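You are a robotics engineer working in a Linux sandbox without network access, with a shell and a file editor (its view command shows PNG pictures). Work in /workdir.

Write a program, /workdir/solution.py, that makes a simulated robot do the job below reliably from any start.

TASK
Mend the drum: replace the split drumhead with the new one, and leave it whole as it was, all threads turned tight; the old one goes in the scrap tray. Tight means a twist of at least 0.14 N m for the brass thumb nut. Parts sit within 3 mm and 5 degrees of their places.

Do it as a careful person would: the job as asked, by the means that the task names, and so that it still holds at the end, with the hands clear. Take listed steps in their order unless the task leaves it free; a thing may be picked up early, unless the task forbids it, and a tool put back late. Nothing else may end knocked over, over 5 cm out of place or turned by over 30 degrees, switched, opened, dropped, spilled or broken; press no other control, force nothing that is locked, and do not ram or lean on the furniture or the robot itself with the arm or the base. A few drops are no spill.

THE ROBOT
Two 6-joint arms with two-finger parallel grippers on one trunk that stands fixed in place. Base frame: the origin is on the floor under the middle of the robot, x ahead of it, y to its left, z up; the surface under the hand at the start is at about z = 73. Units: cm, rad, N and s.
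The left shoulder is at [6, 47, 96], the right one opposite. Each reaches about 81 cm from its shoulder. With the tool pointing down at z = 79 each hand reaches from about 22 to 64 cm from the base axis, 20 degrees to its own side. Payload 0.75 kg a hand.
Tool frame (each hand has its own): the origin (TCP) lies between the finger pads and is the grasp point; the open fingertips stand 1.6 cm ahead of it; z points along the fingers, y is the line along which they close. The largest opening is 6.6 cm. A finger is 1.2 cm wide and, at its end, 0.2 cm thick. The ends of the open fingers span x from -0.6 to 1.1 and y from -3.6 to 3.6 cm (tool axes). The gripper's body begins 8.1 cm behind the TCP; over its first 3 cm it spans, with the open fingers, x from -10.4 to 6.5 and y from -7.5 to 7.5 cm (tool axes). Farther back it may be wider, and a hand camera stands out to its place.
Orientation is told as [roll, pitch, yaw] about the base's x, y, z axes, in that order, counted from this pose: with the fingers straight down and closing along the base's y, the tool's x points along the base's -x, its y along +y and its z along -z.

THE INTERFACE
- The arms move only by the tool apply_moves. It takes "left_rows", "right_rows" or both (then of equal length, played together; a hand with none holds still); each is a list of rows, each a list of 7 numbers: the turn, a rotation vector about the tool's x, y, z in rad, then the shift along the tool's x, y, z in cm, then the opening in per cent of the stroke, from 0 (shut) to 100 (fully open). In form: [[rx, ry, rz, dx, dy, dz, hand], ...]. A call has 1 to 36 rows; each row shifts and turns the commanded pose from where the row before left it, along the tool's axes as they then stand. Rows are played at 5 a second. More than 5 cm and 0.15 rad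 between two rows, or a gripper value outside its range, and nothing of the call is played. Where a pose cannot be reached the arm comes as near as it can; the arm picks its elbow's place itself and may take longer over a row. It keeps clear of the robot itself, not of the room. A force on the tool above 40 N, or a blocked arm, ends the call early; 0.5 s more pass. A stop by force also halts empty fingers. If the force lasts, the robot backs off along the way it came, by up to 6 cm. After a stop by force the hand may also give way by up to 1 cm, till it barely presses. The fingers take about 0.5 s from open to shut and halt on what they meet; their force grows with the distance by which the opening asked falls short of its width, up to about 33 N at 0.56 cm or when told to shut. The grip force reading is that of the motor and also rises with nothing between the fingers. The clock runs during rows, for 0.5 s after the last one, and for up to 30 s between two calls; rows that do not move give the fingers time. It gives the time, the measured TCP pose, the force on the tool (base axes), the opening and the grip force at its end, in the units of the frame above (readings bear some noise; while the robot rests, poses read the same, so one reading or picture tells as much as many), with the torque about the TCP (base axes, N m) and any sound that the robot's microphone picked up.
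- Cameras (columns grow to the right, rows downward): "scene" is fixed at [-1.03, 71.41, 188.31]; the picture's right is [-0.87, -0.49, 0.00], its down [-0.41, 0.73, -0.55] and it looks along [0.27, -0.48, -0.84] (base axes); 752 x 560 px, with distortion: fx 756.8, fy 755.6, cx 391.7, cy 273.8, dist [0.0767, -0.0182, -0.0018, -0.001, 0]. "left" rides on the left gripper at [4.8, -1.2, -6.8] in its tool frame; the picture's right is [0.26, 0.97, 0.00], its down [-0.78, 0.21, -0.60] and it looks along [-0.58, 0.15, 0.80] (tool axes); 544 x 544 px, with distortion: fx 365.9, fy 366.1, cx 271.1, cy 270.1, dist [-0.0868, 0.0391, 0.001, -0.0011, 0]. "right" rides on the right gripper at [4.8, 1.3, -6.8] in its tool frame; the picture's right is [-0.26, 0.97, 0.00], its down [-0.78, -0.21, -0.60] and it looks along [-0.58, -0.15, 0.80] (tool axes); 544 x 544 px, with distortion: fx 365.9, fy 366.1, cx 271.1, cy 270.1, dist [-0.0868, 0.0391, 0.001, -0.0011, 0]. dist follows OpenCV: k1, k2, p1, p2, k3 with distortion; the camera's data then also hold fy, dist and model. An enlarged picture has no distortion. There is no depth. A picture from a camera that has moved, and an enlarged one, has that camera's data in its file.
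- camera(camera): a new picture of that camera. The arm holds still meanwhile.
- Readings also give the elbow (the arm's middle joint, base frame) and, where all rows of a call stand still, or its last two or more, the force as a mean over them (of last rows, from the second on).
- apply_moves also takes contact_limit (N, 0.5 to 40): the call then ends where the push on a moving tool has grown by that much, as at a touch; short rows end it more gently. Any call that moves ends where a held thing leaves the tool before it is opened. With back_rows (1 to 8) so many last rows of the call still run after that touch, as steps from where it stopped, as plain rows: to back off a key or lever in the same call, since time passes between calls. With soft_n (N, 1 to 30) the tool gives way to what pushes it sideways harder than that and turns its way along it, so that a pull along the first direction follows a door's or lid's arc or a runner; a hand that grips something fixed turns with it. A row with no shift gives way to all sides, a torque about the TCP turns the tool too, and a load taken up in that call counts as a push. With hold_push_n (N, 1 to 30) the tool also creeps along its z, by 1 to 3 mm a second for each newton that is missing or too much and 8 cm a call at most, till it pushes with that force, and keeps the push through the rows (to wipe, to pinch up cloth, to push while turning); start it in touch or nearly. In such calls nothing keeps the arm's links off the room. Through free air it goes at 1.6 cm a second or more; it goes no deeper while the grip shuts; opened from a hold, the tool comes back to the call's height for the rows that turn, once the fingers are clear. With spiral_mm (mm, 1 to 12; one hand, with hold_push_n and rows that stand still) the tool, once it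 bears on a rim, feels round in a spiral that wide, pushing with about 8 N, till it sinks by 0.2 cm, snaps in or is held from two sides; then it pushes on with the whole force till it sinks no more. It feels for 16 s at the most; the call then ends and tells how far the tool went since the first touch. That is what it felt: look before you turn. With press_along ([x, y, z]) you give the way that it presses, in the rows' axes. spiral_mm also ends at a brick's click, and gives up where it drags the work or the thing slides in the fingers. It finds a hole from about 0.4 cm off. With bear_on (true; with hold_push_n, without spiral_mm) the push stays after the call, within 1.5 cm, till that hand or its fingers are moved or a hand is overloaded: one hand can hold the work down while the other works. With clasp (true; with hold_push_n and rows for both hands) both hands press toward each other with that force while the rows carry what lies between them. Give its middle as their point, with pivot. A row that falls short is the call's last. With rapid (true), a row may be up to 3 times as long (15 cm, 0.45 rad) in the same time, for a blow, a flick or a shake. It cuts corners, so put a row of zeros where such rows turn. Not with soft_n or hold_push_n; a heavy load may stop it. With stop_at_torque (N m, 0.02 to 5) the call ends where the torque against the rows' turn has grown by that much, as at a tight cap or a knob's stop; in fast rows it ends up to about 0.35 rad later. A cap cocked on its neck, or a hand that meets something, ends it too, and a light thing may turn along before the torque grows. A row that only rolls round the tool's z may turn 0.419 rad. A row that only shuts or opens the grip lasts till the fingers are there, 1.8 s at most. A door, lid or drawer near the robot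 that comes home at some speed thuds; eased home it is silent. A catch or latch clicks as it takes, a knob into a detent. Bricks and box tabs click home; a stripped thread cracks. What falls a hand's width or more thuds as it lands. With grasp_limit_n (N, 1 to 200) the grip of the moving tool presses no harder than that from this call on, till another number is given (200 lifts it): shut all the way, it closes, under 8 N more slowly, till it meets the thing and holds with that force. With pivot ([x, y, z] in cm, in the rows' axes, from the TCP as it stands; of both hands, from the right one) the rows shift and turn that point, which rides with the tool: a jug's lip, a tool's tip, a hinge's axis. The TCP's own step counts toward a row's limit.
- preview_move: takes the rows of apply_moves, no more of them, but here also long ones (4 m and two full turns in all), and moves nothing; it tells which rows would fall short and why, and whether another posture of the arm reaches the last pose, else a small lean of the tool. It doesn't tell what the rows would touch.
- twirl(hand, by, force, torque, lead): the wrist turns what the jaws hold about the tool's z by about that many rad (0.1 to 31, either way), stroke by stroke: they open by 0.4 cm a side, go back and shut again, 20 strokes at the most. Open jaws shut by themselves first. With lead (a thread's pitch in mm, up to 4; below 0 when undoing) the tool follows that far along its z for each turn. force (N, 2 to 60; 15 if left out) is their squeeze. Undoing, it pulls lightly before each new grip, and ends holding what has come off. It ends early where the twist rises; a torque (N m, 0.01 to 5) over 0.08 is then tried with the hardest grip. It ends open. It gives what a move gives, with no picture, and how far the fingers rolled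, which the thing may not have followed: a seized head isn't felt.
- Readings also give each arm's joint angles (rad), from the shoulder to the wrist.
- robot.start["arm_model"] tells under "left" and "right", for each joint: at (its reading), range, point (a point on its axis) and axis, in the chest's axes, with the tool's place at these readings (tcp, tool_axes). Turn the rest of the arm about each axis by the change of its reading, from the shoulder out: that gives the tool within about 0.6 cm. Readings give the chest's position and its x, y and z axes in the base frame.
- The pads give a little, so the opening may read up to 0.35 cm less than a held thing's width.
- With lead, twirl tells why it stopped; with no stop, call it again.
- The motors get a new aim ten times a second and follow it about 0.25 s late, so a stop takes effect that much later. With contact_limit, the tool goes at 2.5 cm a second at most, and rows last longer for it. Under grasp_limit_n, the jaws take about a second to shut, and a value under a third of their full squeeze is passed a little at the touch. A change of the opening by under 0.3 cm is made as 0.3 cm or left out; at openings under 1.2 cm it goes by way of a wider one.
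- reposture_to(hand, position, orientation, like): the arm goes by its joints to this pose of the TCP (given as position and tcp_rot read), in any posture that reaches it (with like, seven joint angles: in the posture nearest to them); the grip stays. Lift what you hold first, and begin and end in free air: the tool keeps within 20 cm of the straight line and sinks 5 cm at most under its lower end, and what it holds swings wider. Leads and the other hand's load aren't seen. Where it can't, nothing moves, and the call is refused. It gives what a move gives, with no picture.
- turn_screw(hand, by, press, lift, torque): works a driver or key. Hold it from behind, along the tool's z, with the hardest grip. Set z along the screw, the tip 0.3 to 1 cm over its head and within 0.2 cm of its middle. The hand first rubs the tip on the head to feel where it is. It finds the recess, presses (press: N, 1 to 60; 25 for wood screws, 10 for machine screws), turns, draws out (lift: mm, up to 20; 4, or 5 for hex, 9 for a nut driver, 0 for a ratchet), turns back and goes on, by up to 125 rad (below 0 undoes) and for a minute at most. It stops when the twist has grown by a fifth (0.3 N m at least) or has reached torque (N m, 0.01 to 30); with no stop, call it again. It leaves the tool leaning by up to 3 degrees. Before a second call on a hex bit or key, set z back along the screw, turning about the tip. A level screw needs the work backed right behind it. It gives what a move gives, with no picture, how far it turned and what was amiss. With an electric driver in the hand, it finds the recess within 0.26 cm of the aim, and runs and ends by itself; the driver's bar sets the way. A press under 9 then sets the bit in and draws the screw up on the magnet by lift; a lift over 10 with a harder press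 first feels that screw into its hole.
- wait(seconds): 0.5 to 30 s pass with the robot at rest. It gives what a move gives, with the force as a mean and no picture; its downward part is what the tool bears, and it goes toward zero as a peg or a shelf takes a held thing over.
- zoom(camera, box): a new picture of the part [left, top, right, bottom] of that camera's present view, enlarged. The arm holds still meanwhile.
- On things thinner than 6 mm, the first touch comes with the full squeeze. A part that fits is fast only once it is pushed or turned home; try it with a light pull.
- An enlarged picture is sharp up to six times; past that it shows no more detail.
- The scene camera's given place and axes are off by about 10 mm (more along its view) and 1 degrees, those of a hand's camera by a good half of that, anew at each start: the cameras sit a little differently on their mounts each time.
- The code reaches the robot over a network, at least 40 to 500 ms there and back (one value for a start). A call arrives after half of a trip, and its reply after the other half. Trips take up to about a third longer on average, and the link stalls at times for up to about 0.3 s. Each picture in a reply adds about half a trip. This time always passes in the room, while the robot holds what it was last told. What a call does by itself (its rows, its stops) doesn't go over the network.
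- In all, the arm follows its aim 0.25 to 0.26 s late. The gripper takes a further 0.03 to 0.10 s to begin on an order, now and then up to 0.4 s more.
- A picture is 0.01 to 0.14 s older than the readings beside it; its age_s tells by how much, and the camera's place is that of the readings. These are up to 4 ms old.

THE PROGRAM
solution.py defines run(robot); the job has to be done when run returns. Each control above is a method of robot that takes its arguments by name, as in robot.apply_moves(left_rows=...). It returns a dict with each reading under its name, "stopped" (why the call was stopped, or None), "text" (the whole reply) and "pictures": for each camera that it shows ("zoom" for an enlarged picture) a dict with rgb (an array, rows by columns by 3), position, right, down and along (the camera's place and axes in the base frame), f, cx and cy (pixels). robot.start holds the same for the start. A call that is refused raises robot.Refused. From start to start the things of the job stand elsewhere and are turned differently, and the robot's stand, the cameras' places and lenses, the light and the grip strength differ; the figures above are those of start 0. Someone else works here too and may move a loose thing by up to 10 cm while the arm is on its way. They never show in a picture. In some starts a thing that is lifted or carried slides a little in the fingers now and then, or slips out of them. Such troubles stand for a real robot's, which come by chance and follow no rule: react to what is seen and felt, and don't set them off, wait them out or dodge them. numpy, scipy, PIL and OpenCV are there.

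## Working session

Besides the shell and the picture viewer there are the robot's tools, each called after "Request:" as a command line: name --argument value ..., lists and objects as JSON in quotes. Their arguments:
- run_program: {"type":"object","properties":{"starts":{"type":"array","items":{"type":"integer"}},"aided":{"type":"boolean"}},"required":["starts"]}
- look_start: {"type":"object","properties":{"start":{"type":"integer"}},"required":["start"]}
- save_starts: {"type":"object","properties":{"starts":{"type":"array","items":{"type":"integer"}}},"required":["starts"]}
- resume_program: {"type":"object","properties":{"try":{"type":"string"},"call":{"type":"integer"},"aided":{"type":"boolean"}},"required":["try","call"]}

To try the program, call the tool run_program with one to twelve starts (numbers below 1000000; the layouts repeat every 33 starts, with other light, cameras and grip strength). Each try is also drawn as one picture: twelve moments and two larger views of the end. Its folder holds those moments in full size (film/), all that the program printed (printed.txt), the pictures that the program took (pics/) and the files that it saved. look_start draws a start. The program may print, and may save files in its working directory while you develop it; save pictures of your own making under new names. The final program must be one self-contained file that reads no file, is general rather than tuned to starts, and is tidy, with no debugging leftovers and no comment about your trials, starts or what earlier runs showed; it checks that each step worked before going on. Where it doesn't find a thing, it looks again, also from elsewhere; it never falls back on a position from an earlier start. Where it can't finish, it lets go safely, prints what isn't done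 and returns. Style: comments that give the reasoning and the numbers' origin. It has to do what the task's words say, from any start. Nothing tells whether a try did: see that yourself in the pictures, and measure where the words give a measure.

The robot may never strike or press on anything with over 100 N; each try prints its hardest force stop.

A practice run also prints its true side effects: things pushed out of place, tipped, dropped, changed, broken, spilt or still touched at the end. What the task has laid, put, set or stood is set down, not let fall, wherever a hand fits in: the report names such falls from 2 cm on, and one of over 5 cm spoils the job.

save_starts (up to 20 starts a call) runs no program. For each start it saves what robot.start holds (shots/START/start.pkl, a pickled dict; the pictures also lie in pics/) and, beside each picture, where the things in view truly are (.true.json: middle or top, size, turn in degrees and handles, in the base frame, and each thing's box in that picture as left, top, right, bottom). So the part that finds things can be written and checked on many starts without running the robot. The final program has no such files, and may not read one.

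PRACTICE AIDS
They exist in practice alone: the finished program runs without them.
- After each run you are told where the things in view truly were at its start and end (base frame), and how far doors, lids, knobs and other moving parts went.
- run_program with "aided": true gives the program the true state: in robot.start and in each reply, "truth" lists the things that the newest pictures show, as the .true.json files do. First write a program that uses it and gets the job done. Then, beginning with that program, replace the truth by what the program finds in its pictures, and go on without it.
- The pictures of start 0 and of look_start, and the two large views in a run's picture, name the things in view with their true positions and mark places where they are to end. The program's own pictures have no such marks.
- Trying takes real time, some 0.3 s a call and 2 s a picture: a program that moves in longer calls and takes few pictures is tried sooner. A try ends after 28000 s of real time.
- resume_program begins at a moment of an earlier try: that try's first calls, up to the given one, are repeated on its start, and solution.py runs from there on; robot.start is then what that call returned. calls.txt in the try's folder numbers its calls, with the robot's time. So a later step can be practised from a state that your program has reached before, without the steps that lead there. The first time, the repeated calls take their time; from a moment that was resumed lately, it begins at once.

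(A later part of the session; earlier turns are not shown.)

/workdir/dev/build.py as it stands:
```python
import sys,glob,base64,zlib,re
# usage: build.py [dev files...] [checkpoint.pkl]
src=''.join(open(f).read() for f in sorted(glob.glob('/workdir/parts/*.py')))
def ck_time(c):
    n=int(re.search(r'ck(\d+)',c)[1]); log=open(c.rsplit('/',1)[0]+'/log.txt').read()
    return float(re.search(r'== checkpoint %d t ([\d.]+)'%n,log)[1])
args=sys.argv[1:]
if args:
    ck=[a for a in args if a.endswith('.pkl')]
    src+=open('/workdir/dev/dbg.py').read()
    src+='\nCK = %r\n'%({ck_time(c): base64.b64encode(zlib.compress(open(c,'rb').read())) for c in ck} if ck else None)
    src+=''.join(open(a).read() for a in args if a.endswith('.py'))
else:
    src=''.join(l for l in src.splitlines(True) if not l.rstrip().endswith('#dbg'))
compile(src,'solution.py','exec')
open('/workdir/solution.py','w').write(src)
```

```bash
cd /workdir; grep -v '#dbg$' parts/75_heads.py; tail -n 14 parts/70_hoop.py | grep -v '#dbg$' | tail -3
```

```text
# ---------------------------------------------------------------- the drumheads
# A head is too wide for the jaws, so it is taken from the side, between its ring's foot and its
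# skin. Poses here are told in a level frame under the head, with x along the hand's way in.

DIP = 0.61      # the hand's slope on its way in: its rail then clears nuts and tray by a centimetre
ALIGNED = 0.09  # once squeezed, the head turns until the hand slopes this much against it
SAGGED = -0.1   # and this much where its far side hangs free
TILT = 0.21     # a head slopes this much as it leaves the shell or meets it
GAP = (-0.2, -0.1, 0, 0.1, 0.2)  # the fingers pass between two studs at these angles from midway
EDGE_OPEN = 3.9
EDGE_FORCE = 13
OLD_DEPTH, NEW_DEPTH = 0.7, 1.2  # of the lower pad under the ring; 0.7 stops 2 mm short of the shell
DEEP = 1.5      # and that of the second grip on the old head
HEAD_CORNERS = np.array([heading(a) * RING_R + UP * RING_FOOT for a in np.arange(12) * math.pi / 6])


def sideways(r, z, dip, side, width):
    """The tool pose with the lower fingertip r short of the middle, at height z."""
    along, x = rot([0, dip, 0])[:, 0], np.array([0.0, side, 0.0])
    middle = np.array([-r, 0, z]) + rot([0, dip, 0])[:, 2] * width / 2
    return pose(middle - TIP * along - PAD_MIDDLE * x, np.c_[x, np.cross(along, x), along])


def edge_grip(dip, side, depth):
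    """The tool pose with the lower pad under the ring by `depth` and the upper tip on the skin."""
    width = (SKIN - RING_FOOT + depth * math.sin(dip)) / math.cos(dip)
    return sideways(RING_R - depth * math.cos(dip), RING_FOOT - depth * math.sin(dip), dip, side, width)


def tilted(angle, r, z):
    """A head raised at its near side, about a level line r beyond its middle and at height z."""
    return pose([r, 0, z], rot([0, angle, 0])) @ pose([-r, 0, -z])


def holds_head(arm):
    return 0.3 < arm.width < 3.0 and arm.opening == 0


def lifting_way(side, depth, support):
    """Over the start, the start, the grip, then up: the head pivots on its support's far rim
    while the hand levels out, and is pushed on a little so that its far ring does not hook the rim."""
    G = edge_grip(DIP, side, depth)
    start = shifted(G, [-2.8 - depth, 0, 0])
    rising = [pose([on, 0, 0]) @ tilted(TILT * t, support, SHELL_TOP) @ edge_grip(DIP + t * t * (ALIGNED - DIP), side, depth)
              for t, on in ((0.35, 0.0), (0.7, 0.25), (1.0, 0.7))]
    return [shifted(start, UP * 6), start, G, *rising, shifted(rising[-1], [0.6, 0, 1.5]), shifted(rising[-1], [0.6, 0, 5])]


def old_head_way(side):
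    """The shell leaves room for a shallow grip only. So once the old head is tilted, the open hand
    pushes it on against the far studs, 1.4 cm away, and slides deeper under it for a second grip."""
    way = lifting_way(side, OLD_DEPTH, SHELL_R)[:6]
    deep = shifted(way[5], [1.5 + DEEP - OLD_DEPTH, 0, 0.5])
    return way + [deep, shifted(deep, [-0.9, 0, 1.5]), shifted(deep, [-0.9, 0, 5])]


def new_head_way(side):
    return lifting_way(side, NEW_DEPTH, REST_R)


def turning_way(side, by):
    """In to the grip as for lifting, round the drum's axis, and out again."""
    way_in = lifting_way(side, OLD_DEPTH, SHELL_R)[:3]
    return [flat(0, 0, 0, -by / 2) @ T for T in way_in] + [flat(0, 0, 0, by / 2) @ T for T in way_in[::-1]]


def tray_way(side):
    """Over the tray, down till the far edge is on its floor, then the open hand lowers the near
    edge, steep enough for the tray's rim, and draws out."""
    floor = pose([1.0, 0, TRAY_FLOOR - RING_FOOT])
    G = floor @ tilted(0.45, RING_R, RING_FOOT) @ edge_grip(ALIGNED, side, DEEP)
    low = [sideways(r, z, dip, side, 3.0) for r, z, dip in ((5.9, 4.2, 0.7), (6.6, 1.9, 0.82), (8.2, 3.0, 0.82))]
    return [shifted(G, UP * 6), shifted(G, UP * 0.8), G, *low, shifted(low[-1], UP * 7)]


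def seating_way(side):
    """Over the shell, the far ring down beyond its rim and drawn back against it; then the open
    hand draws its lower fingertip out over the near rim, and the ring slides down off it."""
    G = tilted(TILT, SHELL_R, SHELL_TOP) @ edge_grip(ALIGNED, side, NEW_DEPTH)
    low = [sideways(r, z, dip, side, 4.6) for r, z, dip in ((7.4, 6.15, 0.36), (8.6, 6.0, 0.5), (11.5, 6.0, 0.55))]
    return [shifted(G, [1.3, 0, 6.5]), shifted(G, [1.3, 0, 4.0]), shifted(G, [1.1, 0, 0]),
            shifted(G, [-0.1, 0, 0]), *low, shifted(low[-1], UP * 7)]


class Heads(Hoops):

    def way_in(self, arm, base, way, between_studs, least=0.3, watched=False):
        """The frame, turned about `base`, in which this arm can go the way with the most room, if need
        be in the other's view; returns that room (less a cost for awkward postures) and the frame."""
        if between_studs:
            yaws = np.add.outer((np.arange(6) + 0.5) * math.pi / 3, between_studs).ravel()
        else:
            yaws = np.arange(0, 2 * math.pi, 0.13)
        options = []
        for yaw in yaws:
            frame = base @ flat(0, 0, 0, yaw)
            across = abs(wrap(bearing(frame[:3, 0]) - arm.toward(base[:3, 3])))
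            poses = [frame @ T for T in way]
            room = min(2.5, *(self.bench.clearance(apply(T, GRIPPER)) for T in poses))
            wrist = arm.distance(apply(poses[2], -UP * 20))
            if room > least and wrist < REACH + 3:
                options.append((room - 0.8 * abs(across - 0.9) - 0.02 * wrist, yaw, frame, poses))
        for score, _, frame, poses in sorted(options, reverse=True):
            reached = arm.through(poses, spare=0.15) is not None  # a closer look will shift the frame a little
            if reached and (not watched or self.lookout(arm, poses) is not None):
                return score, frame
        return -np.inf, None

    def plan_carry(self, source, least=0.3):
        """How to carry the old head from the drum to the tray, or the new one from its rest to the
        drum: the arm, the side its camera is on, and the frames at both ends; or None."""
        old = source is self.drum
        goal, lifting, laying = (self.tray, old_head_way, tray_way) if old else (self.drum, new_head_way, seating_way)
        options = [(-np.inf, 0, None)]
        for arm in self.arms:
            for side in (1, -1):
                a, A = self.way_in(arm, source.T, lifting(side), GAP if old else (), least)
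                if A is not None:
                    b, B = self.way_in(arm, goal.T, laying(side), () if old else GAP, least, watched=not old)
                    options.append((a + b, -len(options), (arm, side, A, B)))
        return max(options)[2]

    def make_room(self):
        """While the hoop or the bare shell gives a handle on the drum: turn it, and shift it if need
        be, so that a hand has a way in between two studs for each head. The hand that lays the hoop
        aside needs reach to spare, as the drum creeps meanwhile."""
        def roomy(T, least):
            self.drum.T = T
            if self.hoop_on and not any(arm.distance((T @ grip)[:3, 3]) < REACH - 1.5 and self.hoop_place(arm, grip) is not None
                                        for arm, grip in self.hoop_grips(T)):
                return False
            return self.plan_carry(self.new_head, least) and (not self.head_on or self.plan_carry(self.drum, least))

        self.drum.top = HOOP_TOP if self.hoop_on else STUD_TOP
        for _ in range(3):
            self.locate(self.drum, self.drum_shape, "drum")
            now, places = self.drum.T, self.drum_places()
            if roomy(now, 0.6):
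                return
            shifts = [p - now[:2, 3] for p in places if not (p % 3).any()]
            moves = sorted([(0, 0, turn) for turn in (-0.5, -0.25, 0.25, 0.5)]
                           + [(*d, turn) for d in shifts for turn in (-0.35, 0, 0.35)],
                           key=lambda m: norm(m[:2]) + 8 * abs(m[2]))
            goals = (shifted(now @ flat(0, 0, 0, turn), [x, y, 0]) for x, y, turn in moves[:90] if norm((x, y, 8 * turn)) > 1.9)
            goal = next((T for T in goals if roomy(T, 0.9)), None)
            self.drum.T = now
            if goal is None:
                return
            self.shift_drum(goal)

    def grip_edge(self, arm, thing, shape, frame, way, force):
        """Close on a head's edge. Returns the frame as seen from close by, or None where the head
        was not there."""
        yaw = bearing(frame[:3, 0])
        self.go(arm, arm.through([frame @ T for T in way]), EDGE_OPEN)
        arm.move(frame @ way[1], step=1.5)
        T = self.close_look(arm.look(), thing, shape, step=0.15, tilt=0.015, rise=0.5)
        if T is None:
            arm.move(frame @ way[0])
            return None
        # Tilt errors of this view grow with distance, so go by where it shows the near edge.
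        edge = apply(T, (rot(-UP * bearing(T[:3, 0])) @ heading(yaw)) * -RING_R + UP * RING_FOOT)
        frame = flat(*(edge + heading(yaw) * RING_R - UP * RING_FOOT), yaw)
        arm.settle(frame @ way[1], (0.5, 0.25, 0.5), tries=2)
        arm.move(frame @ way[2], step=0.6)
        arm.settle(frame @ way[2], (0.3, 0.2, 0.12), point=UP * TIP)
        arm.hand(0, force)
        return frame

    def lift_head(self, arm, thing, shape, frame, way):
        """Take a head by its edge and lift it; False where it was not there or is not held."""
        frame = self.grip_edge(arm, thing, shape, frame, way, EDGE_FORCE)
        if frame is None:
            return False
        way = [frame @ T for T in way]
        if holds_head(arm):
            stopped = arm.move(*way[3:6], step=0.5, turn=0.05)
            if thing is self.drum and holds_head(arm) and not stopped:
                arm.hand(2.6)
                arm.move(way[6], step=0.4)
                arm.hand(0, EDGE_FORCE)
            stopped = stopped or arm.move(way[-2], step=0.5) or arm.move(way[-1], step=0.8)
            if holds_head(arm) and not stopped:
                return True
        if holds_head(arm):
            arm.move(*way[5:1:-1], step=0.5, turn=0.05)
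        if arm.width > 0.3:
            arm.hand(EDGE_OPEN)
        arm.move(shifted(arm.T, -3.5 * frame[:3, 0]), step=0.6)
        arm.rise(5)
        return False

    def take_old_head(self):
        """Returns the arm that holds it and its way into the tray."""
        for _ in range(4):
            self.locate(self.tray, TRAY, "tray")
            self.locate(self.drum, self.drum_shape, "drum")
            plan = self.plan_carry(self.drum) or self.plan_carry(self.drum, least=0.0)
            if plan is None:
                raise Trouble("there is no room for a hand to take the old head to the tray")
            arm, side, A, B = plan
            if self.lift_head(arm, self.drum, self.drum_shape, A, old_head_way(side)):
                self.head_on, arm.load = False, apply(inv(edge_grip(SAGGED, side, DEEP)), HEAD_CORNERS)
                return arm, side, B
            self.centre_head()
        raise Trouble("the old head could not be lifted")

    def scrap_old_head(self):
        arm, side, frame = self.take_old_head()
        way = [frame @ T for T in tray_way(side)]
        self.go(arm, arm.through(way), pace=0.6)
        if holds_head(arm):
            arm.move(way[1], step=1.0)
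            arm.move(way[2], step=0.3)
            arm.hand(3.0)
            for T in way[3:6]:
                arm.move(T, step=0.5, turn=0.05)
            arm.move(way[6], step=1.5)
        arm.load = NOTHING
        head = Thing(levelled(self.tray.T, TABLE + TRAY_FLOOR - RING_FOOT), RING_R, 0.0)
        T = self.locate(head, HEAD, "old head", step=0.3, tilt=0.1, rise=0.5)[0]
        if lean_of(T) > 0.1 or self.tray.gap(apply(T, UP * SKIN)) > -RING_R + 1:
            self.amiss.append("the old head does not lie flat in the tray")

    def take_new_head(self):
        """Returns the arm that holds it, the side its camera is on, and its frame at the drum."""
        for _ in range(4):
            self.locate(self.new_head, HEAD, "new head")
            self.locate(self.drum, self.drum_shape, "drum")
            plan = self.plan_carry(self.new_head)
            if plan is None:
                self.make_room()
                plan = self.plan_carry(self.new_head) or self.plan_carry(self.new_head, least=0.0)
            if plan is None:
                raise Trouble("there is no room for a hand to take the new head to the drum")
            arm, side, A, B = plan
            if self.lift_head(arm, self.new_head, HEAD, A, new_head_way(side)):
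                self.new_head.half = REST_R  # what stays behind
                arm.load = apply(inv(edge_grip(SAGGED, side, NEW_DEPTH)), HEAD_CORNERS)
                return arm, side, B
        raise Trouble("the new head could not be lifted")

    def seat_new_head(self):
        arm, side, frame = self.take_new_head()
        grip, way = edge_grip(ALIGNED, side, NEW_DEPTH), seating_way(side)
        for _ in range(3):
            self.watch(arm, [frame @ T for T in way])
            drum = self.drum_in(self.other(arm).look())
            if drum is not None:
                break
            self.locate(self.drum, self.drum_shape, "drum", self.other(arm))
            frame = self.way_in(arm, self.drum.T, way, GAP, watched=True)[1]
            if frame is None:
                raise Trouble("there is no room for the hand beside the drum")
        else:
            raise Trouble("the drum is not to be seen")
        frame = flat(*drum[:3, 3], bearing(frame[:3, 0]))
        self.go(arm, arm.through([frame @ T for T in way]), pace=0.6, company=True)
        if holds_head(arm):
            arm.move(frame @ way[1], step=0.8)
            off = self.head_offset(arm, grip, frame)
            way = [frame @ shifted(T, -off if i < 4 else off * [0, -1, 0]) for i, T in enumerate(way)]
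            arm.settle(way[1], (0.2, 0.3, 0.3), 0.01, tries=3, point=apply(inv(grip), UP * SKIN))
            arm.move(way[2], step=0.3)
            arm.move(way[3], step=0.3)
            arm.hand(3.0)
            for T in way[4:7]:
                arm.move(T, step=0.3, turn=0.04, width=4.6)
            arm.move(way[7], step=1.5)
        arm.load = NOTHING
        self.centre_head()

    def head_offset(self, arm, grip, frame):
        """How far the free hand sees the held head from where it should be, in the frame's axes. The
        far side sags until the shell bears it, so this goes by the near edge, and sideways by the middle."""
        shot = self.watched(arm)
        fit = match([shot], HEAD, arm.T @ inv(grip), step=0.25, tilt=0.1, rise=1.0)
        points = [[-RING_R, 0, RING_FOOT], UP * SKIN]
        near, middle = apply(inv(frame) @ fit.T, points) - apply(inv(frame) @ arm.T @ inv(grip), points)
        return np.array([near[0], middle[1], near[2]]) * (fit.share > 0.6)

    def centre_head(self):
        """A head that lies off the middle rides on the shell's rim and hangs low on the side where
        it juts out. Pushed in from there, it drops over the rim."""
        for _ in range(6):
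            head = Thing(self.drum.T, RING_R, SKIN)
            T, shot = self.locate(head, HEAD, "drumhead", step=0.25, tilt=0.15, rise=1.0)
            middle = apply(T, UP * SKIN)
            if lean_of(T) < 0.035 and middle[2] < TABLE + SKIN + 0.35:
                self.head_on = True
                return
            low = unit(T[:3, 2] * [1, 1, 0])
            guess = flat(*(middle - 0.7 * low)[:2], TABLE, bearing(self.drum.T[:3, 0]))
            shell = match_turned(shot, SHELL, guess, ORIGIN, 0.17, cover=(HEAD, T))
            self.drum.T = levelled(shell.T, TABLE) if shell.share > 0.6 else guess
            self.push_head(T, low, np.clip((middle - self.drum.at) @ low, 0.3, 3.0) + 0.4)
        raise Trouble("a drumhead does not sit on the shell")

    def turn_head(self, by):
        """Turn the seated head a little on the shell."""
        self.locate(self.drum, self.drum_shape, "drum")
        options = [(*self.way_in(arm, self.drum.T, turning_way(side, by), (-0.1, 0, 0.1)), arm, side)
                   for arm in self.arms for side in (1, -1)]
        _, frame, arm, side = max(options, key=lambda option: option[0])
        way = turning_way(side, by)
        if frame is not None:
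            frame = self.grip_edge(arm, self.drum, self.drum_shape, frame, way, 5)
        if frame is not None:
            arm.move(frame @ way[3], step=0.3)
            arm.hand(EDGE_OPEN)
            arm.move(frame @ way[4], step=0.6)
            arm.move(frame @ way[5], step=1.5)

    def fit_hoop(self):
        """Where the hoop cannot be eased down, it and the head are out of round against each other,
        which a small turn of the head puts right."""
        for _ in range(6):
            self.put_hoop_on()
            if self.ease_hoop():
                return
            self.park_hoop()
            self.turn_head(0.19)
        raise Trouble("the hoop does not go down on the head")

    def push_head(self, T, low, by):
        """Push the head at T in from the side `low` with the shut fingers, clear of the studs."""
        from_stud = wrap(bearing(low) - bearing(self.drum.T[:3, 0]), math.pi / 3)
        out = heading(bearing(low) - from_stud + math.copysign(max(abs(from_stud), 0.26), from_stud))
        tip = apply(T, UP * RING_FOOT + RING_R * unit(out @ T[:3, :3] * [1, 1, 0])) + 0.4 * out - 0.1 * UP
        for lean in (0.0, 0.15, 0.3, 0.45, 0.6):
            for arm in sorted(self.arms, key=lambda a: a.distance(tip)):
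                R = rot(np.cross(heading(arm.toward(tip)), UP) * lean) @ downward(tip, bearing(-out))[:3, :3]
                G = pose(tip - R[:, 2] * TIP, R)
                way = [shifted(G, d) for d in (low * 0.9 + UP * 5, low * 0.9, -low * by, low * 0.9 + UP * 5)]
                q = arm.through(way)
                if q is not None:
                    self.go(arm, q, 0.0)
                    arm.move(way[1], step=1.0)
                    arm.settle(way[1], (0.3, 0.3, 0.2), tries=2)
                    arm.move(way[2], step=0.25, touching=True)
                    arm.move(shifted(arm.T, low + 2 * UP), step=0.5)
                    arm.move(way[3], step=1.5)
                    return
        raise Trouble("a drumhead lies askew, out of reach")
        """The drum's pose as this picture tells it, or None where it has been moved."""
        fit = match([shot], self.drum_shape, self.drum.T)
        return levelled(fit.T, fit.T[2, 3]) if fit.share > GLIMPSED + 0.05 else None
```

```bash
cd /workdir; sed -i '/^        G = self.drum.T @ grip$/d' parts/70_hoop.py; python3 dev/build.py; python3 dev/lint.py; awk 'length>120 {print FILENAME": "FNR": "$0}' solution.py; wc solution.py; grep -n "LOG\|keep(\|checkpoint\|TRIM\|near_truth" solution.py
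```

```text
undefined set()
unused {'run'}
unknown attrs set()
long lines [1161, 1288, 2094, 2096, 2179, 2194]
solution.py: 1161:             return self.clearance(arm, T) > min(2.5, *(room + 0.15 * max(norm(T[:3, 3] - p) - 3, 0) for p, room in ends))
solution.py: 1288:                     yield arm, downward(heading(a) * r + UP * (z + TIP), a + side * math.pi / 2) @ pose([-PAD_MIDDLE, 0, 0])
solution.py: 2094:     rising = [pose([on, 0, 0]) @ tilted(TILT * t, support, SHELL_TOP) @ edge_grip(DIP + t * t * (ALIGNED - DIP), side, depth)
solution.py: 2096:     return [shifted(start, UP * 6), start, G, *rising, shifted(rising[-1], [0.6, 0, 1.5]), shifted(rising[-1], [0.6, 0, 5])]
solution.py: 2179:             if self.hoop_on and not any(arm.distance((T @ grip)[:3, 3]) < REACH - 1.5 and self.hoop_place(arm, grip) is not None
solution.py: 2194:             goals = (shifted(now @ flat(0, 0, 0, turn), [x, y, 0]) for x, y, turn in moves[:90] if norm((x, y, 8 * turn)) > 1.9)
  2660  17107 130095 solution.py
```

```bash
cd /workdir; grep -v '#dbg$' parts/10_vision.py; sed -n '61,200p' parts/15_models.py | grep -v '#dbg$'
```

```text
# ---------------------------------------------------------------- pictures

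class Shot:
    """A picture with its camera pose and two feature planes: brightness and warmth.

    Warmth, (R - B) / (R + B), hardly depends on shading: brass is about 0.42, the table
    0.13, steel and the new head 0, the shell -0.3.
    """

    def __init__(self, picture):
        self.rgb = picture["rgb"]
        self.height, self.width = self.rgb.shape[:2]
        self.focal = np.array([picture["f"], picture.get("fy", picture["f"])])
        self.centre = np.array([picture["cx"], picture["cy"]])
        self.lens = np.array(picture.get("dist", np.zeros(5)), float)
        axes = np.array([picture["right"], picture["down"], picture["along"]]).T
        self.T = pose(picture["position"], Rotation.from_matrix(axes).as_matrix())
        x = cv2.GaussianBlur(self.rgb.astype(np.float32), (0, 0), 0.8)
        self.light = np.sqrt(x.mean(2) / 64)
        self.warmth = (x[..., 0] - x[..., 2]) / (x[..., 0] + x[..., 2] + 30)
        self.planes = np.dstack([self.light, self.warmth])
        self.hidden = np.zeros((self.height, self.width), np.uint8)

    def project(self, X):
        """Pixels of points in the camera's frame."""
        n = np.clip(X[..., :2] / np.maximum(X[..., 2:], 0.5), -1.5, 1.5)
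        x, y = n[..., 0], n[..., 1]
        k1, k2, p1, p2 = self.lens[:4]
        r = x * x + y * y
        g = 1 + r * (k1 + k2 * r)
        return np.stack([x * g + 2 * p1 * x * y + p2 * (r + 2 * x * x),
                         y * g + p1 * (r + 2 * y * y) + 2 * p2 * x * y], -1) * self.focal + self.centre

    def on_plane(self, uv, z):
        """Where the rays of these pixels meet the level plane at height z."""
        K = np.array([[self.focal[0], 0, self.centre[0]], [0, self.focal[1], self.centre[1]], [0, 0, 1]])
        n = cv2.undistortPoints(np.asarray(uv, float).reshape(-1, 1, 2), K, self.lens)[:, 0]
        rays = np.c_[n, np.ones(len(n))] @ self.T[:3, :3].T
        return self.T[:3, 3] + rays * ((z - self.T[2, 3]) / np.minimum(rays[:, 2:], -1e-3))

    def shows(self, uv):
        i = np.round(uv).astype(int)
        u, v = i[..., 0], i[..., 1]
        inside = (u >= 2) & (v >= 2) & (u < self.width - 2) & (v < self.height - 2)
        return inside & (self.hidden[np.clip(v, 0, self.height - 1), np.clip(u, 0, self.width - 1)] == 0)

    def covered(self, *solids, margin=0):
        """The mask of what these convex solids, each given by its corners, cover in the picture."""
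        mask = np.zeros_like(self.hidden)
        for corners in solids:
            X = apply(inv(self.T), corners)
            X = X[X[:, 2] > 1.0]
            if len(X) > 2:
                hull = cv2.convexHull(np.round(self.project(X)).astype(np.int32))
                cv2.fillConvexPoly(mask, hull, 1)
                cv2.polylines(mask, [hull], True, 1, 2 * margin + 1)
        return mask

    def hide(self, corners, margin=4):
        self.hidden |= self.covered(corners, margin=margin)


# What an edge has on its inner side; it decides which change across the edge counts.
ANY, BRASS, BLUE, DARK, LIGHT = range(5)


class Outline:
    """The edges of a thing as seen from `eye`, and the solids that may cover them."""

    def __init__(self, eye):
        self.eye = eye
        self.edges, self.tubes, self.boxes = [], [], []
        self.detail = 2 if 0 < eye[2] < 23 else 1  # from close by, edges are longer in the picture

    def add(self, P, along, outward, kind):
        self.edges.append([P, np.broadcast_to(along, P.shape), np.broadcast_to(outward, P.shape),
                           np.broadcast_to(kind, len(P))])

    def circle(self, c, r, z, n, kind=ANY, facing=0):
        """A level circle; facing = 1 keeps only the arc toward the eye, -1 the arc away."""
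        a = (np.arange(n * self.detail) + 0.5) * 2 * math.pi / (n * self.detail)
        e = np.c_[np.cos(a), np.sin(a), 0 * a]
        P = e * r + [c[0], c[1], z]
        keep = ((self.eye - P) * e).sum(1) * facing >= 0
        self.add(P, np.cross(UP, e), e, np.where(keep, kind, -1))

    def flanks(self, c, r, z0, z1, n, kind=ANY):
        """The two silhouette lines of an upright cylinder."""
        v = self.eye[:2] - c[:2]
        half = math.acos(min(1.0, r / (norm(v) + 1e-9)))
        for a in (bearing(v) + half, bearing(v) - half):
            foot = heading(a) * r + [c[0], c[1], 0]
            self.line(foot + UP * z0, foot + UP * z1, n, heading(a), kind if half > 0 else -1)

    def line(self, A, B, n, outward, kind=ANY):
        t = (np.arange(n * self.detail) + 0.5) / (n * self.detail)
        self.add(A + t[:, None] * (B - A), unit(B - A), outward, kind)

    def in_sight(self, P):
        """Which points no solid covers; solids are shrunk a little so that their own edges pass."""
        e = 0.03
        d = unit(self.eye - P)
        d = np.where(np.abs(d) < 1e-6, 1e-6, d)
        clear = np.ones(len(P), bool)
        for c, inner, outer, z0, z1 in self.tubes:
            ta, tb = (z0 + e - P[:, 2]) / d[:, 2], (z1 - e - P[:, 2]) / d[:, 2]
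            t0, t1 = np.maximum(np.minimum(ta, tb), 0), np.maximum(ta, tb)
            o, v = P[:, :2] - c[:2], d[:, :2]
            nearest = np.clip(-(o * v).sum(1) / (v * v).sum(1), t0, t1)
            r0, r1, rn = (np.linalg.norm(o + t[:, None] * v, axis=1) for t in (t0, t1, nearest))
            clear &= ~((t1 > t0) & (rn < outer - e) & (np.maximum(r0, r1) > inner + e))
        for yaw, low, high in self.boxes:
            R = rot(UP * yaw)
            o, v = P @ R, d @ R
            v = np.where(np.abs(v) < 1e-6, 1e-6, v)
            ta, tb = (np.array(low) + e - o) / v, (np.array(high) - e - o) / v
            clear &= np.maximum(np.minimum(ta, tb).max(1), 0) >= np.maximum(ta, tb).min(1)
        return clear


def edge_samples(shot, outline_of, T, cover=None):
    """The visible edge points of a thing at pose T: pixels, normals in the picture, kinds, and
    how far each moves along its normal for a twist of the thing about its own origin."""
    C = inv(shot.T) @ T
    outline = outline_of(inv(C)[:3, 3])
    P, along, outward, kind = (np.concatenate(x) for x in zip(*outline.edges))
    X = apply(C, P)
    keep = (kind >= 0) & (X[:, 2] > 2) & shot.shows(shot.project(X))
    keep[keep] = outline.in_sight(P[keep])
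    if cover is not None:
        cover_of, at = cover
        keep[keep] = cover_of(apply(inv(at), shot.T[:3, 3])).in_sight(apply(inv(at) @ T, P[keep]))
    P, X, along, outward, kind = P[keep], X[keep], along[keep], outward[keep], kind[keep]
    uv = shot.project(X)
    G = np.stack([(shot.project(X + 0.01 * C[:3, i]) - uv) / 0.01 for i in range(3)], -1)
    normal = unit(np.einsum("nij,nj->ni", G, along)[:, ::-1] * [1, -1])
    a = np.einsum("ni,nij->nj", normal, G)
    sign = np.where((a * outward).sum(1) < 0, -1.0, 1.0)[:, None]
    return uv, normal * sign, kind, np.c_[a, np.cross(P, a)] * sign


def edge_strength(shot, uv, normal, kind, reach):
    """Edge strength (0 to 1) at each pixel step within `reach` along each normal."""
    steps = np.arange(-reach - 1, reach + 2)
    grid = (uv[:, None] + steps[None, :, None] * normal[:, None]).astype(np.float32)
    aside = (normal[:, None, ::-1] * [1, -1]).astype(np.float32)
    v = sum(cv2.remap(shot.planes, grid + j * aside, None, cv2.INTER_LINEAR,
                      borderMode=cv2.BORDER_REPLICATE) for j in (-1, 0, 1)) / 3
    slope = (v[:, 2:] - v[:, :-2]) / 2
    light, warmth, k = slope[..., 0], slope[..., 1], kind[:, None]
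    s = np.select([k == ANY, k == BRASS, k == BLUE, k == DARK, k == LIGHT],
                  [np.hypot(light, 1.5 * warmth), -warmth, warmth, light, -light])
    s = np.maximum(s, 0) * shot.shows(grid[:, 1:-1])
    return s / (s + 0.03)  # 0.03 a pixel is a clear edge; glints count for little more


class Fit:
    """A fitted pose, the share of its edges that were found, and its information matrix."""

    def __init__(self, T, share=0.0, count=0, information=None):
        self.T, self.share, self.count, self.information = T, share, count, information


def fit_edges(shots, outline_of, T, spread, reaches=(12, 6, 4), prior=None, cover=None):
    """Move the pose T until the thing's outline lies on the edges in the shots.

    `spread` is the prior's standard deviation for each part of the twist. Each point is drawn
    softly toward all edges near it, over a shrinking range, so a wrong neighbour seldom wins.
    """
    prior = T if prior is None else prior
    stiffness = np.diag(1 / np.array(spread, float) ** 2)
    for reach in reaches:
        parts = []
        for shot in shots:
            uv, normal, kind, J = edge_samples(shot, outline_of, T, cover)
            if len(uv):
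                parts.append((edge_strength(shot, uv, normal, kind, reach + 2), kind, J))
        if sum(len(p[1]) for p in parts) < 8:
            return Fit(T)
        s, kind, J = (np.concatenate(x) for x in zip(*parts))
        left, mid, right = s[:, :-2], s[:, 1:-1], s[:, 2:]
        peak = (mid >= left) & (mid > right) & (mid > 0.21)
        place = np.arange(-reach - 1, reach + 2) + peak * 0.5 * (left - right) / np.minimum(
            left - 2 * mid + right, -1e-9)
        trust = np.where(kind == ANY, 1.0, 2.0)
        strength = peak * mid * trust[:, None]
        x0, x = untwist(inv(prior) @ T), np.zeros(6)
        for sigma in np.geomspace(reach / 2, max(reach / 8, 0.8), 8):
            gap = place - (J @ x)[:, None]
            w = strength * np.exp(-0.5 * (gap / sigma) ** 2)
            total = w.sum(1)
            pull = (w * gap).sum(1) / (total + 1e-9)
            # Neighbouring points err alike, so each counts as if it were three sigma uncertain.
            weight = trust * total / (total + 0.15) / (3 * sigma) ** 2
            H = (J.T * weight) @ J
            x += np.linalg.solve(H + stiffness, J.T @ (weight * pull) - stiffness @ (x0 + x))
        T = T @ twist(x)
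    return Fit(T, float((total > 0.15).mean()), len(total), H)


def search_edges(shots, outline_of, T, twists, blur=2.0, cover=None):
    """Of many small twists of T, the one that puts most of the outline on edges."""
    score = np.zeros(len(twists))
    for shot in shots:
        uv, normal, kind, J = edge_samples(shot, outline_of, T, cover)
        if not len(uv):
            continue
        moves = np.round(twists @ J.T).astype(np.int32)
        reach = int(min(np.abs(moves).max() + 1, 120))
        s = edge_strength(shot, uv, normal, kind, reach).astype(np.float32)
        s = cv2.GaussianBlur(s * s, (0, 0), sigmaX=blur, sigmaY=0.01)
        s = (s - s.mean(1, keepdims=True)) * np.where(kind == ANY, 1, 2)[:, None]
        score += s[np.arange(len(uv)), np.clip(moves + reach, 0, 2 * reach)].sum(1)
    return T @ twist(twists[score.argmax()])


def lattice(*ranges):
    """All twists on a grid; each range is (half width, step), or None for a part held at zero."""
    axes = [np.zeros(1) if r is None else np.arange(-r[0], r[0] + r[1] / 2, r[1]) for r in ranges]
    axes += [np.zeros(1)] * (6 - len(axes))
    return np.stack(np.meshgrid(*axes), -1).reshape(-1, 6)


def brass_patches(shot):
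    """A mask for each brass-coloured patch."""
    table = np.percentile(shot.warmth[shot.light > 1.0], 75) if (shot.light > 1.0).any() else 0.13
    brass = (shot.warmth > np.clip(table, 0.08, 0.2) + 0.14) & (shot.light > 0.5) & (shot.hidden == 0)
    brass = cv2.morphologyEx(brass.astype(np.uint8), cv2.MORPH_OPEN, np.ones((3, 3)))
    return [cv2.drawContours(np.zeros_like(brass), [outline], 0, 1, cv2.FILLED)
            for outline in cv2.findContours(brass, cv2.RETR_EXTERNAL, cv2.CHAIN_APPROX_NONE)[0] if len(outline) > 25]
        o.circle(c, BORE_R, z + NUT_H, 12)
        o.circle(c, FACE_R, z + NUT_H, 24)
    o.circle(c, NUT_R, z + NECK_H, 24, BRASS if o.detail == 1 else ANY, facing=1)
    o.flanks(c, NUT_R, z + NECK_H, z + KNURL_TOP, 4, BRASS)
    o.flanks(c, NECK_R, z, z + NECK_H, 4, BRASS)


def add_hoop(o):
    o.tubes.append((ORIGIN, HOOP_IN, HOOP_OUT, RING_TOP, HOOP_TOP))
    o.circle(ORIGIN, HOOP_IN, HOOP_TOP, 90)
    o.circle(ORIGIN, HOOP_OUT, HOOP_TOP, 90, facing=-1 if o.detail == 1 else 0)
    for k in range(6):
        yaw = k * math.pi / 3
        e, t, z = heading(yaw), heading(yaw + math.pi / 2), UP * EAR_TOP
        o.boxes.append((yaw, [HOOP_IN, -EAR_HALF, RING_TOP], [EAR_END, EAR_HALF, EAR_TOP]))
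        for s in (t, -t):
            o.line(e * 8.5 + s * EAR_HALF + z, e * EAR_END + s * EAR_HALF + z, 7, s)
        o.line(e * EAR_END - t * EAR_HALF + z, e * EAR_END + t * EAR_HALF + z, 5, e)


def add_ear(o):
    """One ear with its bare stud, about the middle of its hole; x points outward."""
    o.detail = 2
    o.tubes += [(-stud(0), HOOP_IN, HOOP_OUT + 0.15, -1.0, HOOP_TOP - EAR_TOP),
                (ORIGIN, -1, STUD_R, 0, STUD_TOP - EAR_TOP)]
    e, t = heading(0), heading(math.pi / 2)
    end = e * (EAR_END - STUD_CIRCLE)
    for s in (t, -t):
        o.line(s * EAR_HALF - 1.7 * e, s * EAR_HALF + end, 10, s)
    o.line(end - t * EAR_HALF, end + t * EAR_HALF, 10, e)
    o.circle(ORIGIN, HOLE_R, 0, 8)


def add_stud_end(o):
    """The part of a stud that stands out of its ear; its end is chamfered."""
    o.detail = 2
    o.circle(ORIGIN, STUD_R - 0.06, STUD_TOP - EAR_TOP, 10)
    o.flanks(ORIGIN, STUD_R, 0.1, STUD_TOP - EAR_TOP, 2)


def add_shell(o, stud_top):
    o.tubes.append((ORIGIN, -1, SHELL_R, 0, SHELL_TOP))
    o.circle(ORIGIN, SHELL_R, 0, 60, BLUE, facing=1)
    o.flanks(ORIGIN, SHELL_R, 0, RING_FOOT, 5, BLUE)
    for k in range(6):
        o.boxes.append((k * math.pi / 3, [7.5, -0.6, 1.4], [11.1, 0.6, 2.6]))
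        o.flanks(stud(k), STUD_R, 2.6, stud_top, round(2.2 * (stud_top - 2.6)))


def add_head(o):
    o.tubes += [(ORIGIN, -1, RING_R, RING_FOOT, RING_TOP), (ORIGIN, -1, SKIN_R, RING_TOP, SKIN)]
    o.circle(ORIGIN, SKIN_R, SKIN, 90, LIGHT)
    o.circle(ORIGIN, RING_R, RING_FOOT, 90, facing=1)
    o.circle(ORIGIN, RING_R, RING_TOP, 90, facing=-1)


def add_tray(o):
    for k in range(4):
        e, t = heading(k * math.pi / 2), heading((k + 1) * math.pi / 2)
        middle = e * TRAY_HALF + UP * (0 if o.eye @ e > TRAY_HALF else TRAY_TOP)
        o.line(middle - 9 * t, middle + 9 * t, 30, e, BLUE)


class Shape:
    """What the finder needs to know of a thing: its outline, the rim to look for first (half
    width and height; round unless it has four corners), how often it repeats in a turn, and
    which of these repeats can be told from it by their details."""

    def __init__(self, draw, rim, height, repeats, turns=()):
        self.draw, self.rim, self.height, self.repeats, self.turns = draw, rim, height, repeats, turns

    def __call__(self, eye):
        o = Outline(eye)
        self.draw(o)
        return o


def drum_shape(nuts, hoop, head):
    """The drum as far as it is put together; `nuts` tells how high each stands above its ear."""
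    def draw(o):
        add_shell(o, RING_TOP if hoop else STUD_TOP)
        if hoop:
            add_hoop(o)
            o.tubes.append((ORIGIN, -1, RING_R, RING_FOOT, RING_TOP))
            o.circle(ORIGIN, RING_R, RING_FOOT, 60, facing=1)
        elif head:
            add_head(o)
        else:
            o.circle(ORIGIN, SHELL_R, SHELL_TOP, 90, facing=-1)
        for k, lift in nuts.items():
            add_nut(o, stud(k), EAR_TOP + lift)
    if hoop:
        turns = [j * math.pi / 3 for j in (1, -1, 2, -2, 3) if {(k + j) % 6 for k in nuts} != set(nuts)]
        return Shape(draw, HOOP_IN, HOOP_TOP, 6, turns)
    return Shape(draw, SKIN_R, SKIN, 6) if head else Shape(draw, SHELL_R, SHELL_TOP, 6)


NUT = Shape(lambda o: add_nut(o, ORIGIN, 0.0), NUT_R, NUT_H, 0)
EAR = Shape(add_ear, HOLE_R, 0.0, 1)
STUD_END = Shape(add_stud_end, STUD_R, 0.0, 0)
HOOP = Shape(add_hoop, HOOP_IN, HOOP_TOP, 6)
SHELL = Shape(lambda o: add_shell(o, STUD_TOP), SHELL_R, SHELL_TOP, 6)
HEAD = Shape(add_head, SKIN_R, SKIN, 0)
TRAY = Shape(add_tray, TRAY_HALF, TRAY_TOP, 4)
```

```bash
cd /workdir; grep -v '#dbg$' parts/17_find.py parts/30_calib.py -h
```

```text
# ---------------------------------------------------------------- finding things on the table

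CELL = 0.5
GRID_X, GRID_Y = np.arange(14, 84, CELL), np.arange(-90, 90, CELL)
GRID = np.stack(np.meshgrid(GRID_X, GRID_Y, indexing="ij"), -1)


def top_view(shot, image, z, fineness=1):
    """An image of the shot laid on the level plane at height z, and where that is in view."""
    xs, ys = (a[0] + CELL * ((np.arange(len(a) * fineness) + 0.5) / fineness - 0.5) for a in (GRID_X, GRID_Y))
    X = apply(inv(shot.T), np.stack([*np.meshgrid(xs, ys, indexing="ij"), np.full((len(xs), len(ys)), z)], -1))
    uv = shot.project(X)
    return cv2.remap(image, uv.astype(np.float32), None, cv2.INTER_LINEAR), shot.shows(uv) & (X[..., 2] > 3)


def edge_directions(shot, z):
    """Edges in the top view as complex numbers with the angle doubled, so that sides don't count."""
    planes, seen = top_view(shot, shot.planes * np.float32([1, 1.5]), z, 3)
    g = (cv2.Sobel(planes, -1, 0, 1) + 1j * cv2.Sobel(planes, -1, 1, 0)) / 8
    field = (g * g).sum(-1)
    field *= cv2.erode(seen.astype(np.uint8), np.ones((3, 3))) / (np.abs(field) + 0.03 ** 2)
    return field.reshape(len(GRID_X), 3, len(GRID_Y), 3).mean((1, 3))


def rim_pattern(shape, yaw):
    """The edge directions that the shape's rim makes, with half a centimetre of tolerance."""
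    a = np.arange(-32, 33) * CELL
    w = (a[:, None] + 1j * a) * np.exp(-1j * yaw)
    if shape.repeats == 4:
        size, direction = np.maximum(abs(w.real), abs(w.imag)), np.sign(abs(w.real) - abs(w.imag))
    else:
        size, direction = abs(w), w * w / (abs(w) ** 2 + 1e-9)
    return np.exp(-0.5 * ((size - shape.rim) / 0.5) ** 2) * direction * np.exp(2j * yaw)


def candidates(shot, shape, near, allowed, count=3):
    """Level poses at the height of `near`, in the allowed cells, where a rim like the shape's shows."""
    field = edge_directions(shot, near[2, 3] + shape.height)
    yaws = np.arange(0, math.pi / 2, 0.1) if shape.repeats == 4 else [0.0]
    votes = np.stack([sum(cv2.filter2D(part(field), -1, part(rim_pattern(shape, yaw)), borderType=cv2.BORDER_CONSTANT)
                          for part in (np.real, np.imag)) for yaw in yaws])
    votes *= allowed
    for _ in range(count):
        k, i, j = np.unravel_index(votes.argmax(), votes.shape)
        if votes[k, i, j] < 10:  # a whole rim gives about a hundred
            return
        yield flat(*GRID[i, j], near[2, 3], yaws[k])
        votes *= np.linalg.norm(GRID - GRID[i, j], axis=-1) > 3


def turned_like(T, other, repeats):
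    """Of the poses that look the same as T, the one turned most like `other`."""
    turn = bearing((inv(other) @ T)[:3, 0])
    return T @ flat(0, 0, 0, (wrap(turn, 2 * math.pi / repeats) if repeats else 0) - turn)


def match(shots, shape, T, tilt=0.01, rise=0.3, step=0.15, cover=None):
    """Fit a thing that stands within eight steps (cm) of T."""
    turn = (0.6 * step, 0.12 * step) if shape.repeats else None
    twists = lattice((8 * step, step), (8 * step, step), None, None, None, turn)
    found = search_edges(shots, shape, T, twists, cover=cover)
    return fit_edges(shots, shape, found, [2, 2, rise, tilt, tilt, 0.1 if turn else 1e-4], (10, 6, 4), cover=cover)


def match_turned(shot, shape, T, pivot, swing, **looseness):
    """Like `match`, for a thing that may also have turned by `swing` about a point of its own."""
    best = Fit(T)
    for turn in sorted(np.arange(-int(swing / 0.08), int(swing / 0.08) + 1) * 0.08, key=abs):
        fit = match([shot], shape, T @ flat(*pivot, turn) @ pose(-pivot), **looseness)
        if fit.share > best.share + 0.02:
            best = fit
        if best.share > 0.88:  # a fit that is off by an ear's width stays under 0.75
            break
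    return best


def find(shot, shape, near, within, others=(), **looseness):
    """The best fit of the shape within so far of the pose `near`, and clear of the other things."""
    best, allowed = Fit(near), np.linalg.norm(GRID - near[:2, 3], axis=-1) < within
    for thing in others:
        allowed &= thing.gap(GRID) > 0
    for T in candidates(shot, shape, near, allowed):
        yaws = bearing(near[:3, 0]) + np.arange(-3, 3) * math.pi / 18 if shape.repeats == 6 else [0.0]
        for yaw in yaws:
            fit = match([shot], shape, T @ flat(0, 0, 0, yaw), **looseness)
            if fit.count > 60 and fit.share > best.share:
                best = fit
    best.T = turned_like(best.T, near, shape.repeats)
    if shape.turns and best.count and norm((best.T - near)[:2, 3]) > 4:  # moved that far, it may be turned too
        fits = [fit_edges([shot], shape, best.T @ flat(0, 0, 0, turn), [0.1] * 3 + [0.005] * 3, (4,))
                for turn in (0, *shape.turns)]
        best = max(fits, key=lambda fit: fit.share + 0.06 * (fit is fits[0]))
    return best


def bare_table(shots):
    """The grid cells that any shot shows in the table's colour."""
    bare = np.zeros(GRID.shape[:2], bool)
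    for shot in shots:
        colour, seen = top_view(shot, cv2.blur(shot.rgb.astype(np.float32), (3, 3)), TABLE)
        r, g, b = np.moveaxis(colour, -1, 0)
        tint = np.dstack([r - b, 2 * g - r - b]) / (r + g + b + 1)[..., None]
        warm = seen & (tint[..., 0] > 0.06) & (r > 40)
        if warm.sum() > 500:
            bare |= warm & (np.abs(tint - np.median(tint[warm], 0)).max(-1) < 0.035)
    return cv2.morphologyEx(bare.astype(np.uint8), cv2.MORPH_OPEN, np.ones((3, 3))) > 0


# ---------------------------------------------------------------- calibration

def root(information):
    values, vectors = np.linalg.eigh(information)
    return (vectors * np.sqrt(np.maximum(values, 0))).T


class Calibration:
    """Joint offsets and camera mounts of both arms, from pictures of the fingers and of the
    whole drum, which stands level on the table while they are taken."""

    # Joint offsets, then mount shift and turn: the errors that the robot's description gives.
    SPREAD = np.array([0.01, 0.01, 0.01, 0.03, 0.03, 0.05, 0.5, 0.5, 0.5, 0.006, 0.006, 0.006])

    def __init__(self, arms, drum):
        self.arms, self.fingers, self.views = arms, [], []
        self.x = self.guess = np.r_[np.zeros(24), drum[:2, 3], bearing(drum[:3, 0])]

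    def unpack(self, x, arm):
        own = x[12 * self.arms.index(arm):][:12]
        return own[:6], twist(own[6:]) @ arm.stated_mount

    @staticmethod
    def drum(x):
        return flat(x[24], x[25], TABLE, x[26])

    def residuals(self, x):
        out = [(x - self.guess) / np.r_[self.SPREAD, self.SPREAD, 10, 10, 0.5]]
        for arm, seen, weight in self.fingers:
            out.append(weight @ untwist(inv(self.unpack(x, arm)[1] @ seen)))
        for arm, q, seen, weight in self.views:
            offset, mount = self.unpack(x, arm)
            out.append(weight @ untwist(inv(arm.chain.forward(q + offset)[0] @ mount @ seen) @ self.drum(x)))
        return np.concatenate(out)

    def solve(self):
        """Update the arms; returns the drum's pose."""
        self.x = least_squares(self.residuals, self.x, loss="soft_l1", f_scale=2.0, x_scale="jac").x
        for arm in self.arms:
            arm.offset, arm.mount = self.unpack(self.x, arm)
        return self.drum(self.x)

    def sound(self):
        """Whether each arm has views enough, and they agree to within their stated errors."""
        enough = all(sum(v[0] is arm for v in self.views) >= 4 and any(f[0] is arm for f in self.fingers)
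                     for arm in self.arms)
        return enough and np.mean(self.residuals(self.x) ** 2) < 1.5

    def add_fingers(self, arm, shot):
        """`shot` shows the arm's own open fingers, unmasked."""
        T = arm.T
        if not any(entry[0] is arm for entry in self.fingers):
            for _ in range(2):
                T = search_edges([shot], open_fingers, T, lattice(*[(1.5, 0.1)] * 3), blur=3)
        fit = fit_edges([shot], open_fingers, T, [1, 1, 1, 0.01, 0.01, 0.01])
        if fit.share > 0.7:
            self.fingers.append((arm, inv(shot.T) @ fit.T, root(fit.information)))
        return fit.share > 0.7

    def add_drum(self, arm, shot, fit):
        # The arm's own model is good to about 0.4 mm and 2 mrad, however sharp the picture.
        slack = np.diag([0.04, 0.04, 0.04, 0.002, 0.002, 0.002]) ** 2
        covariance = np.linalg.inv(fit.information + np.eye(6)) + slack
        self.views.append((arm, shot.q, inv(shot.T) @ fit.T, root(np.linalg.inv(covariance))))
```

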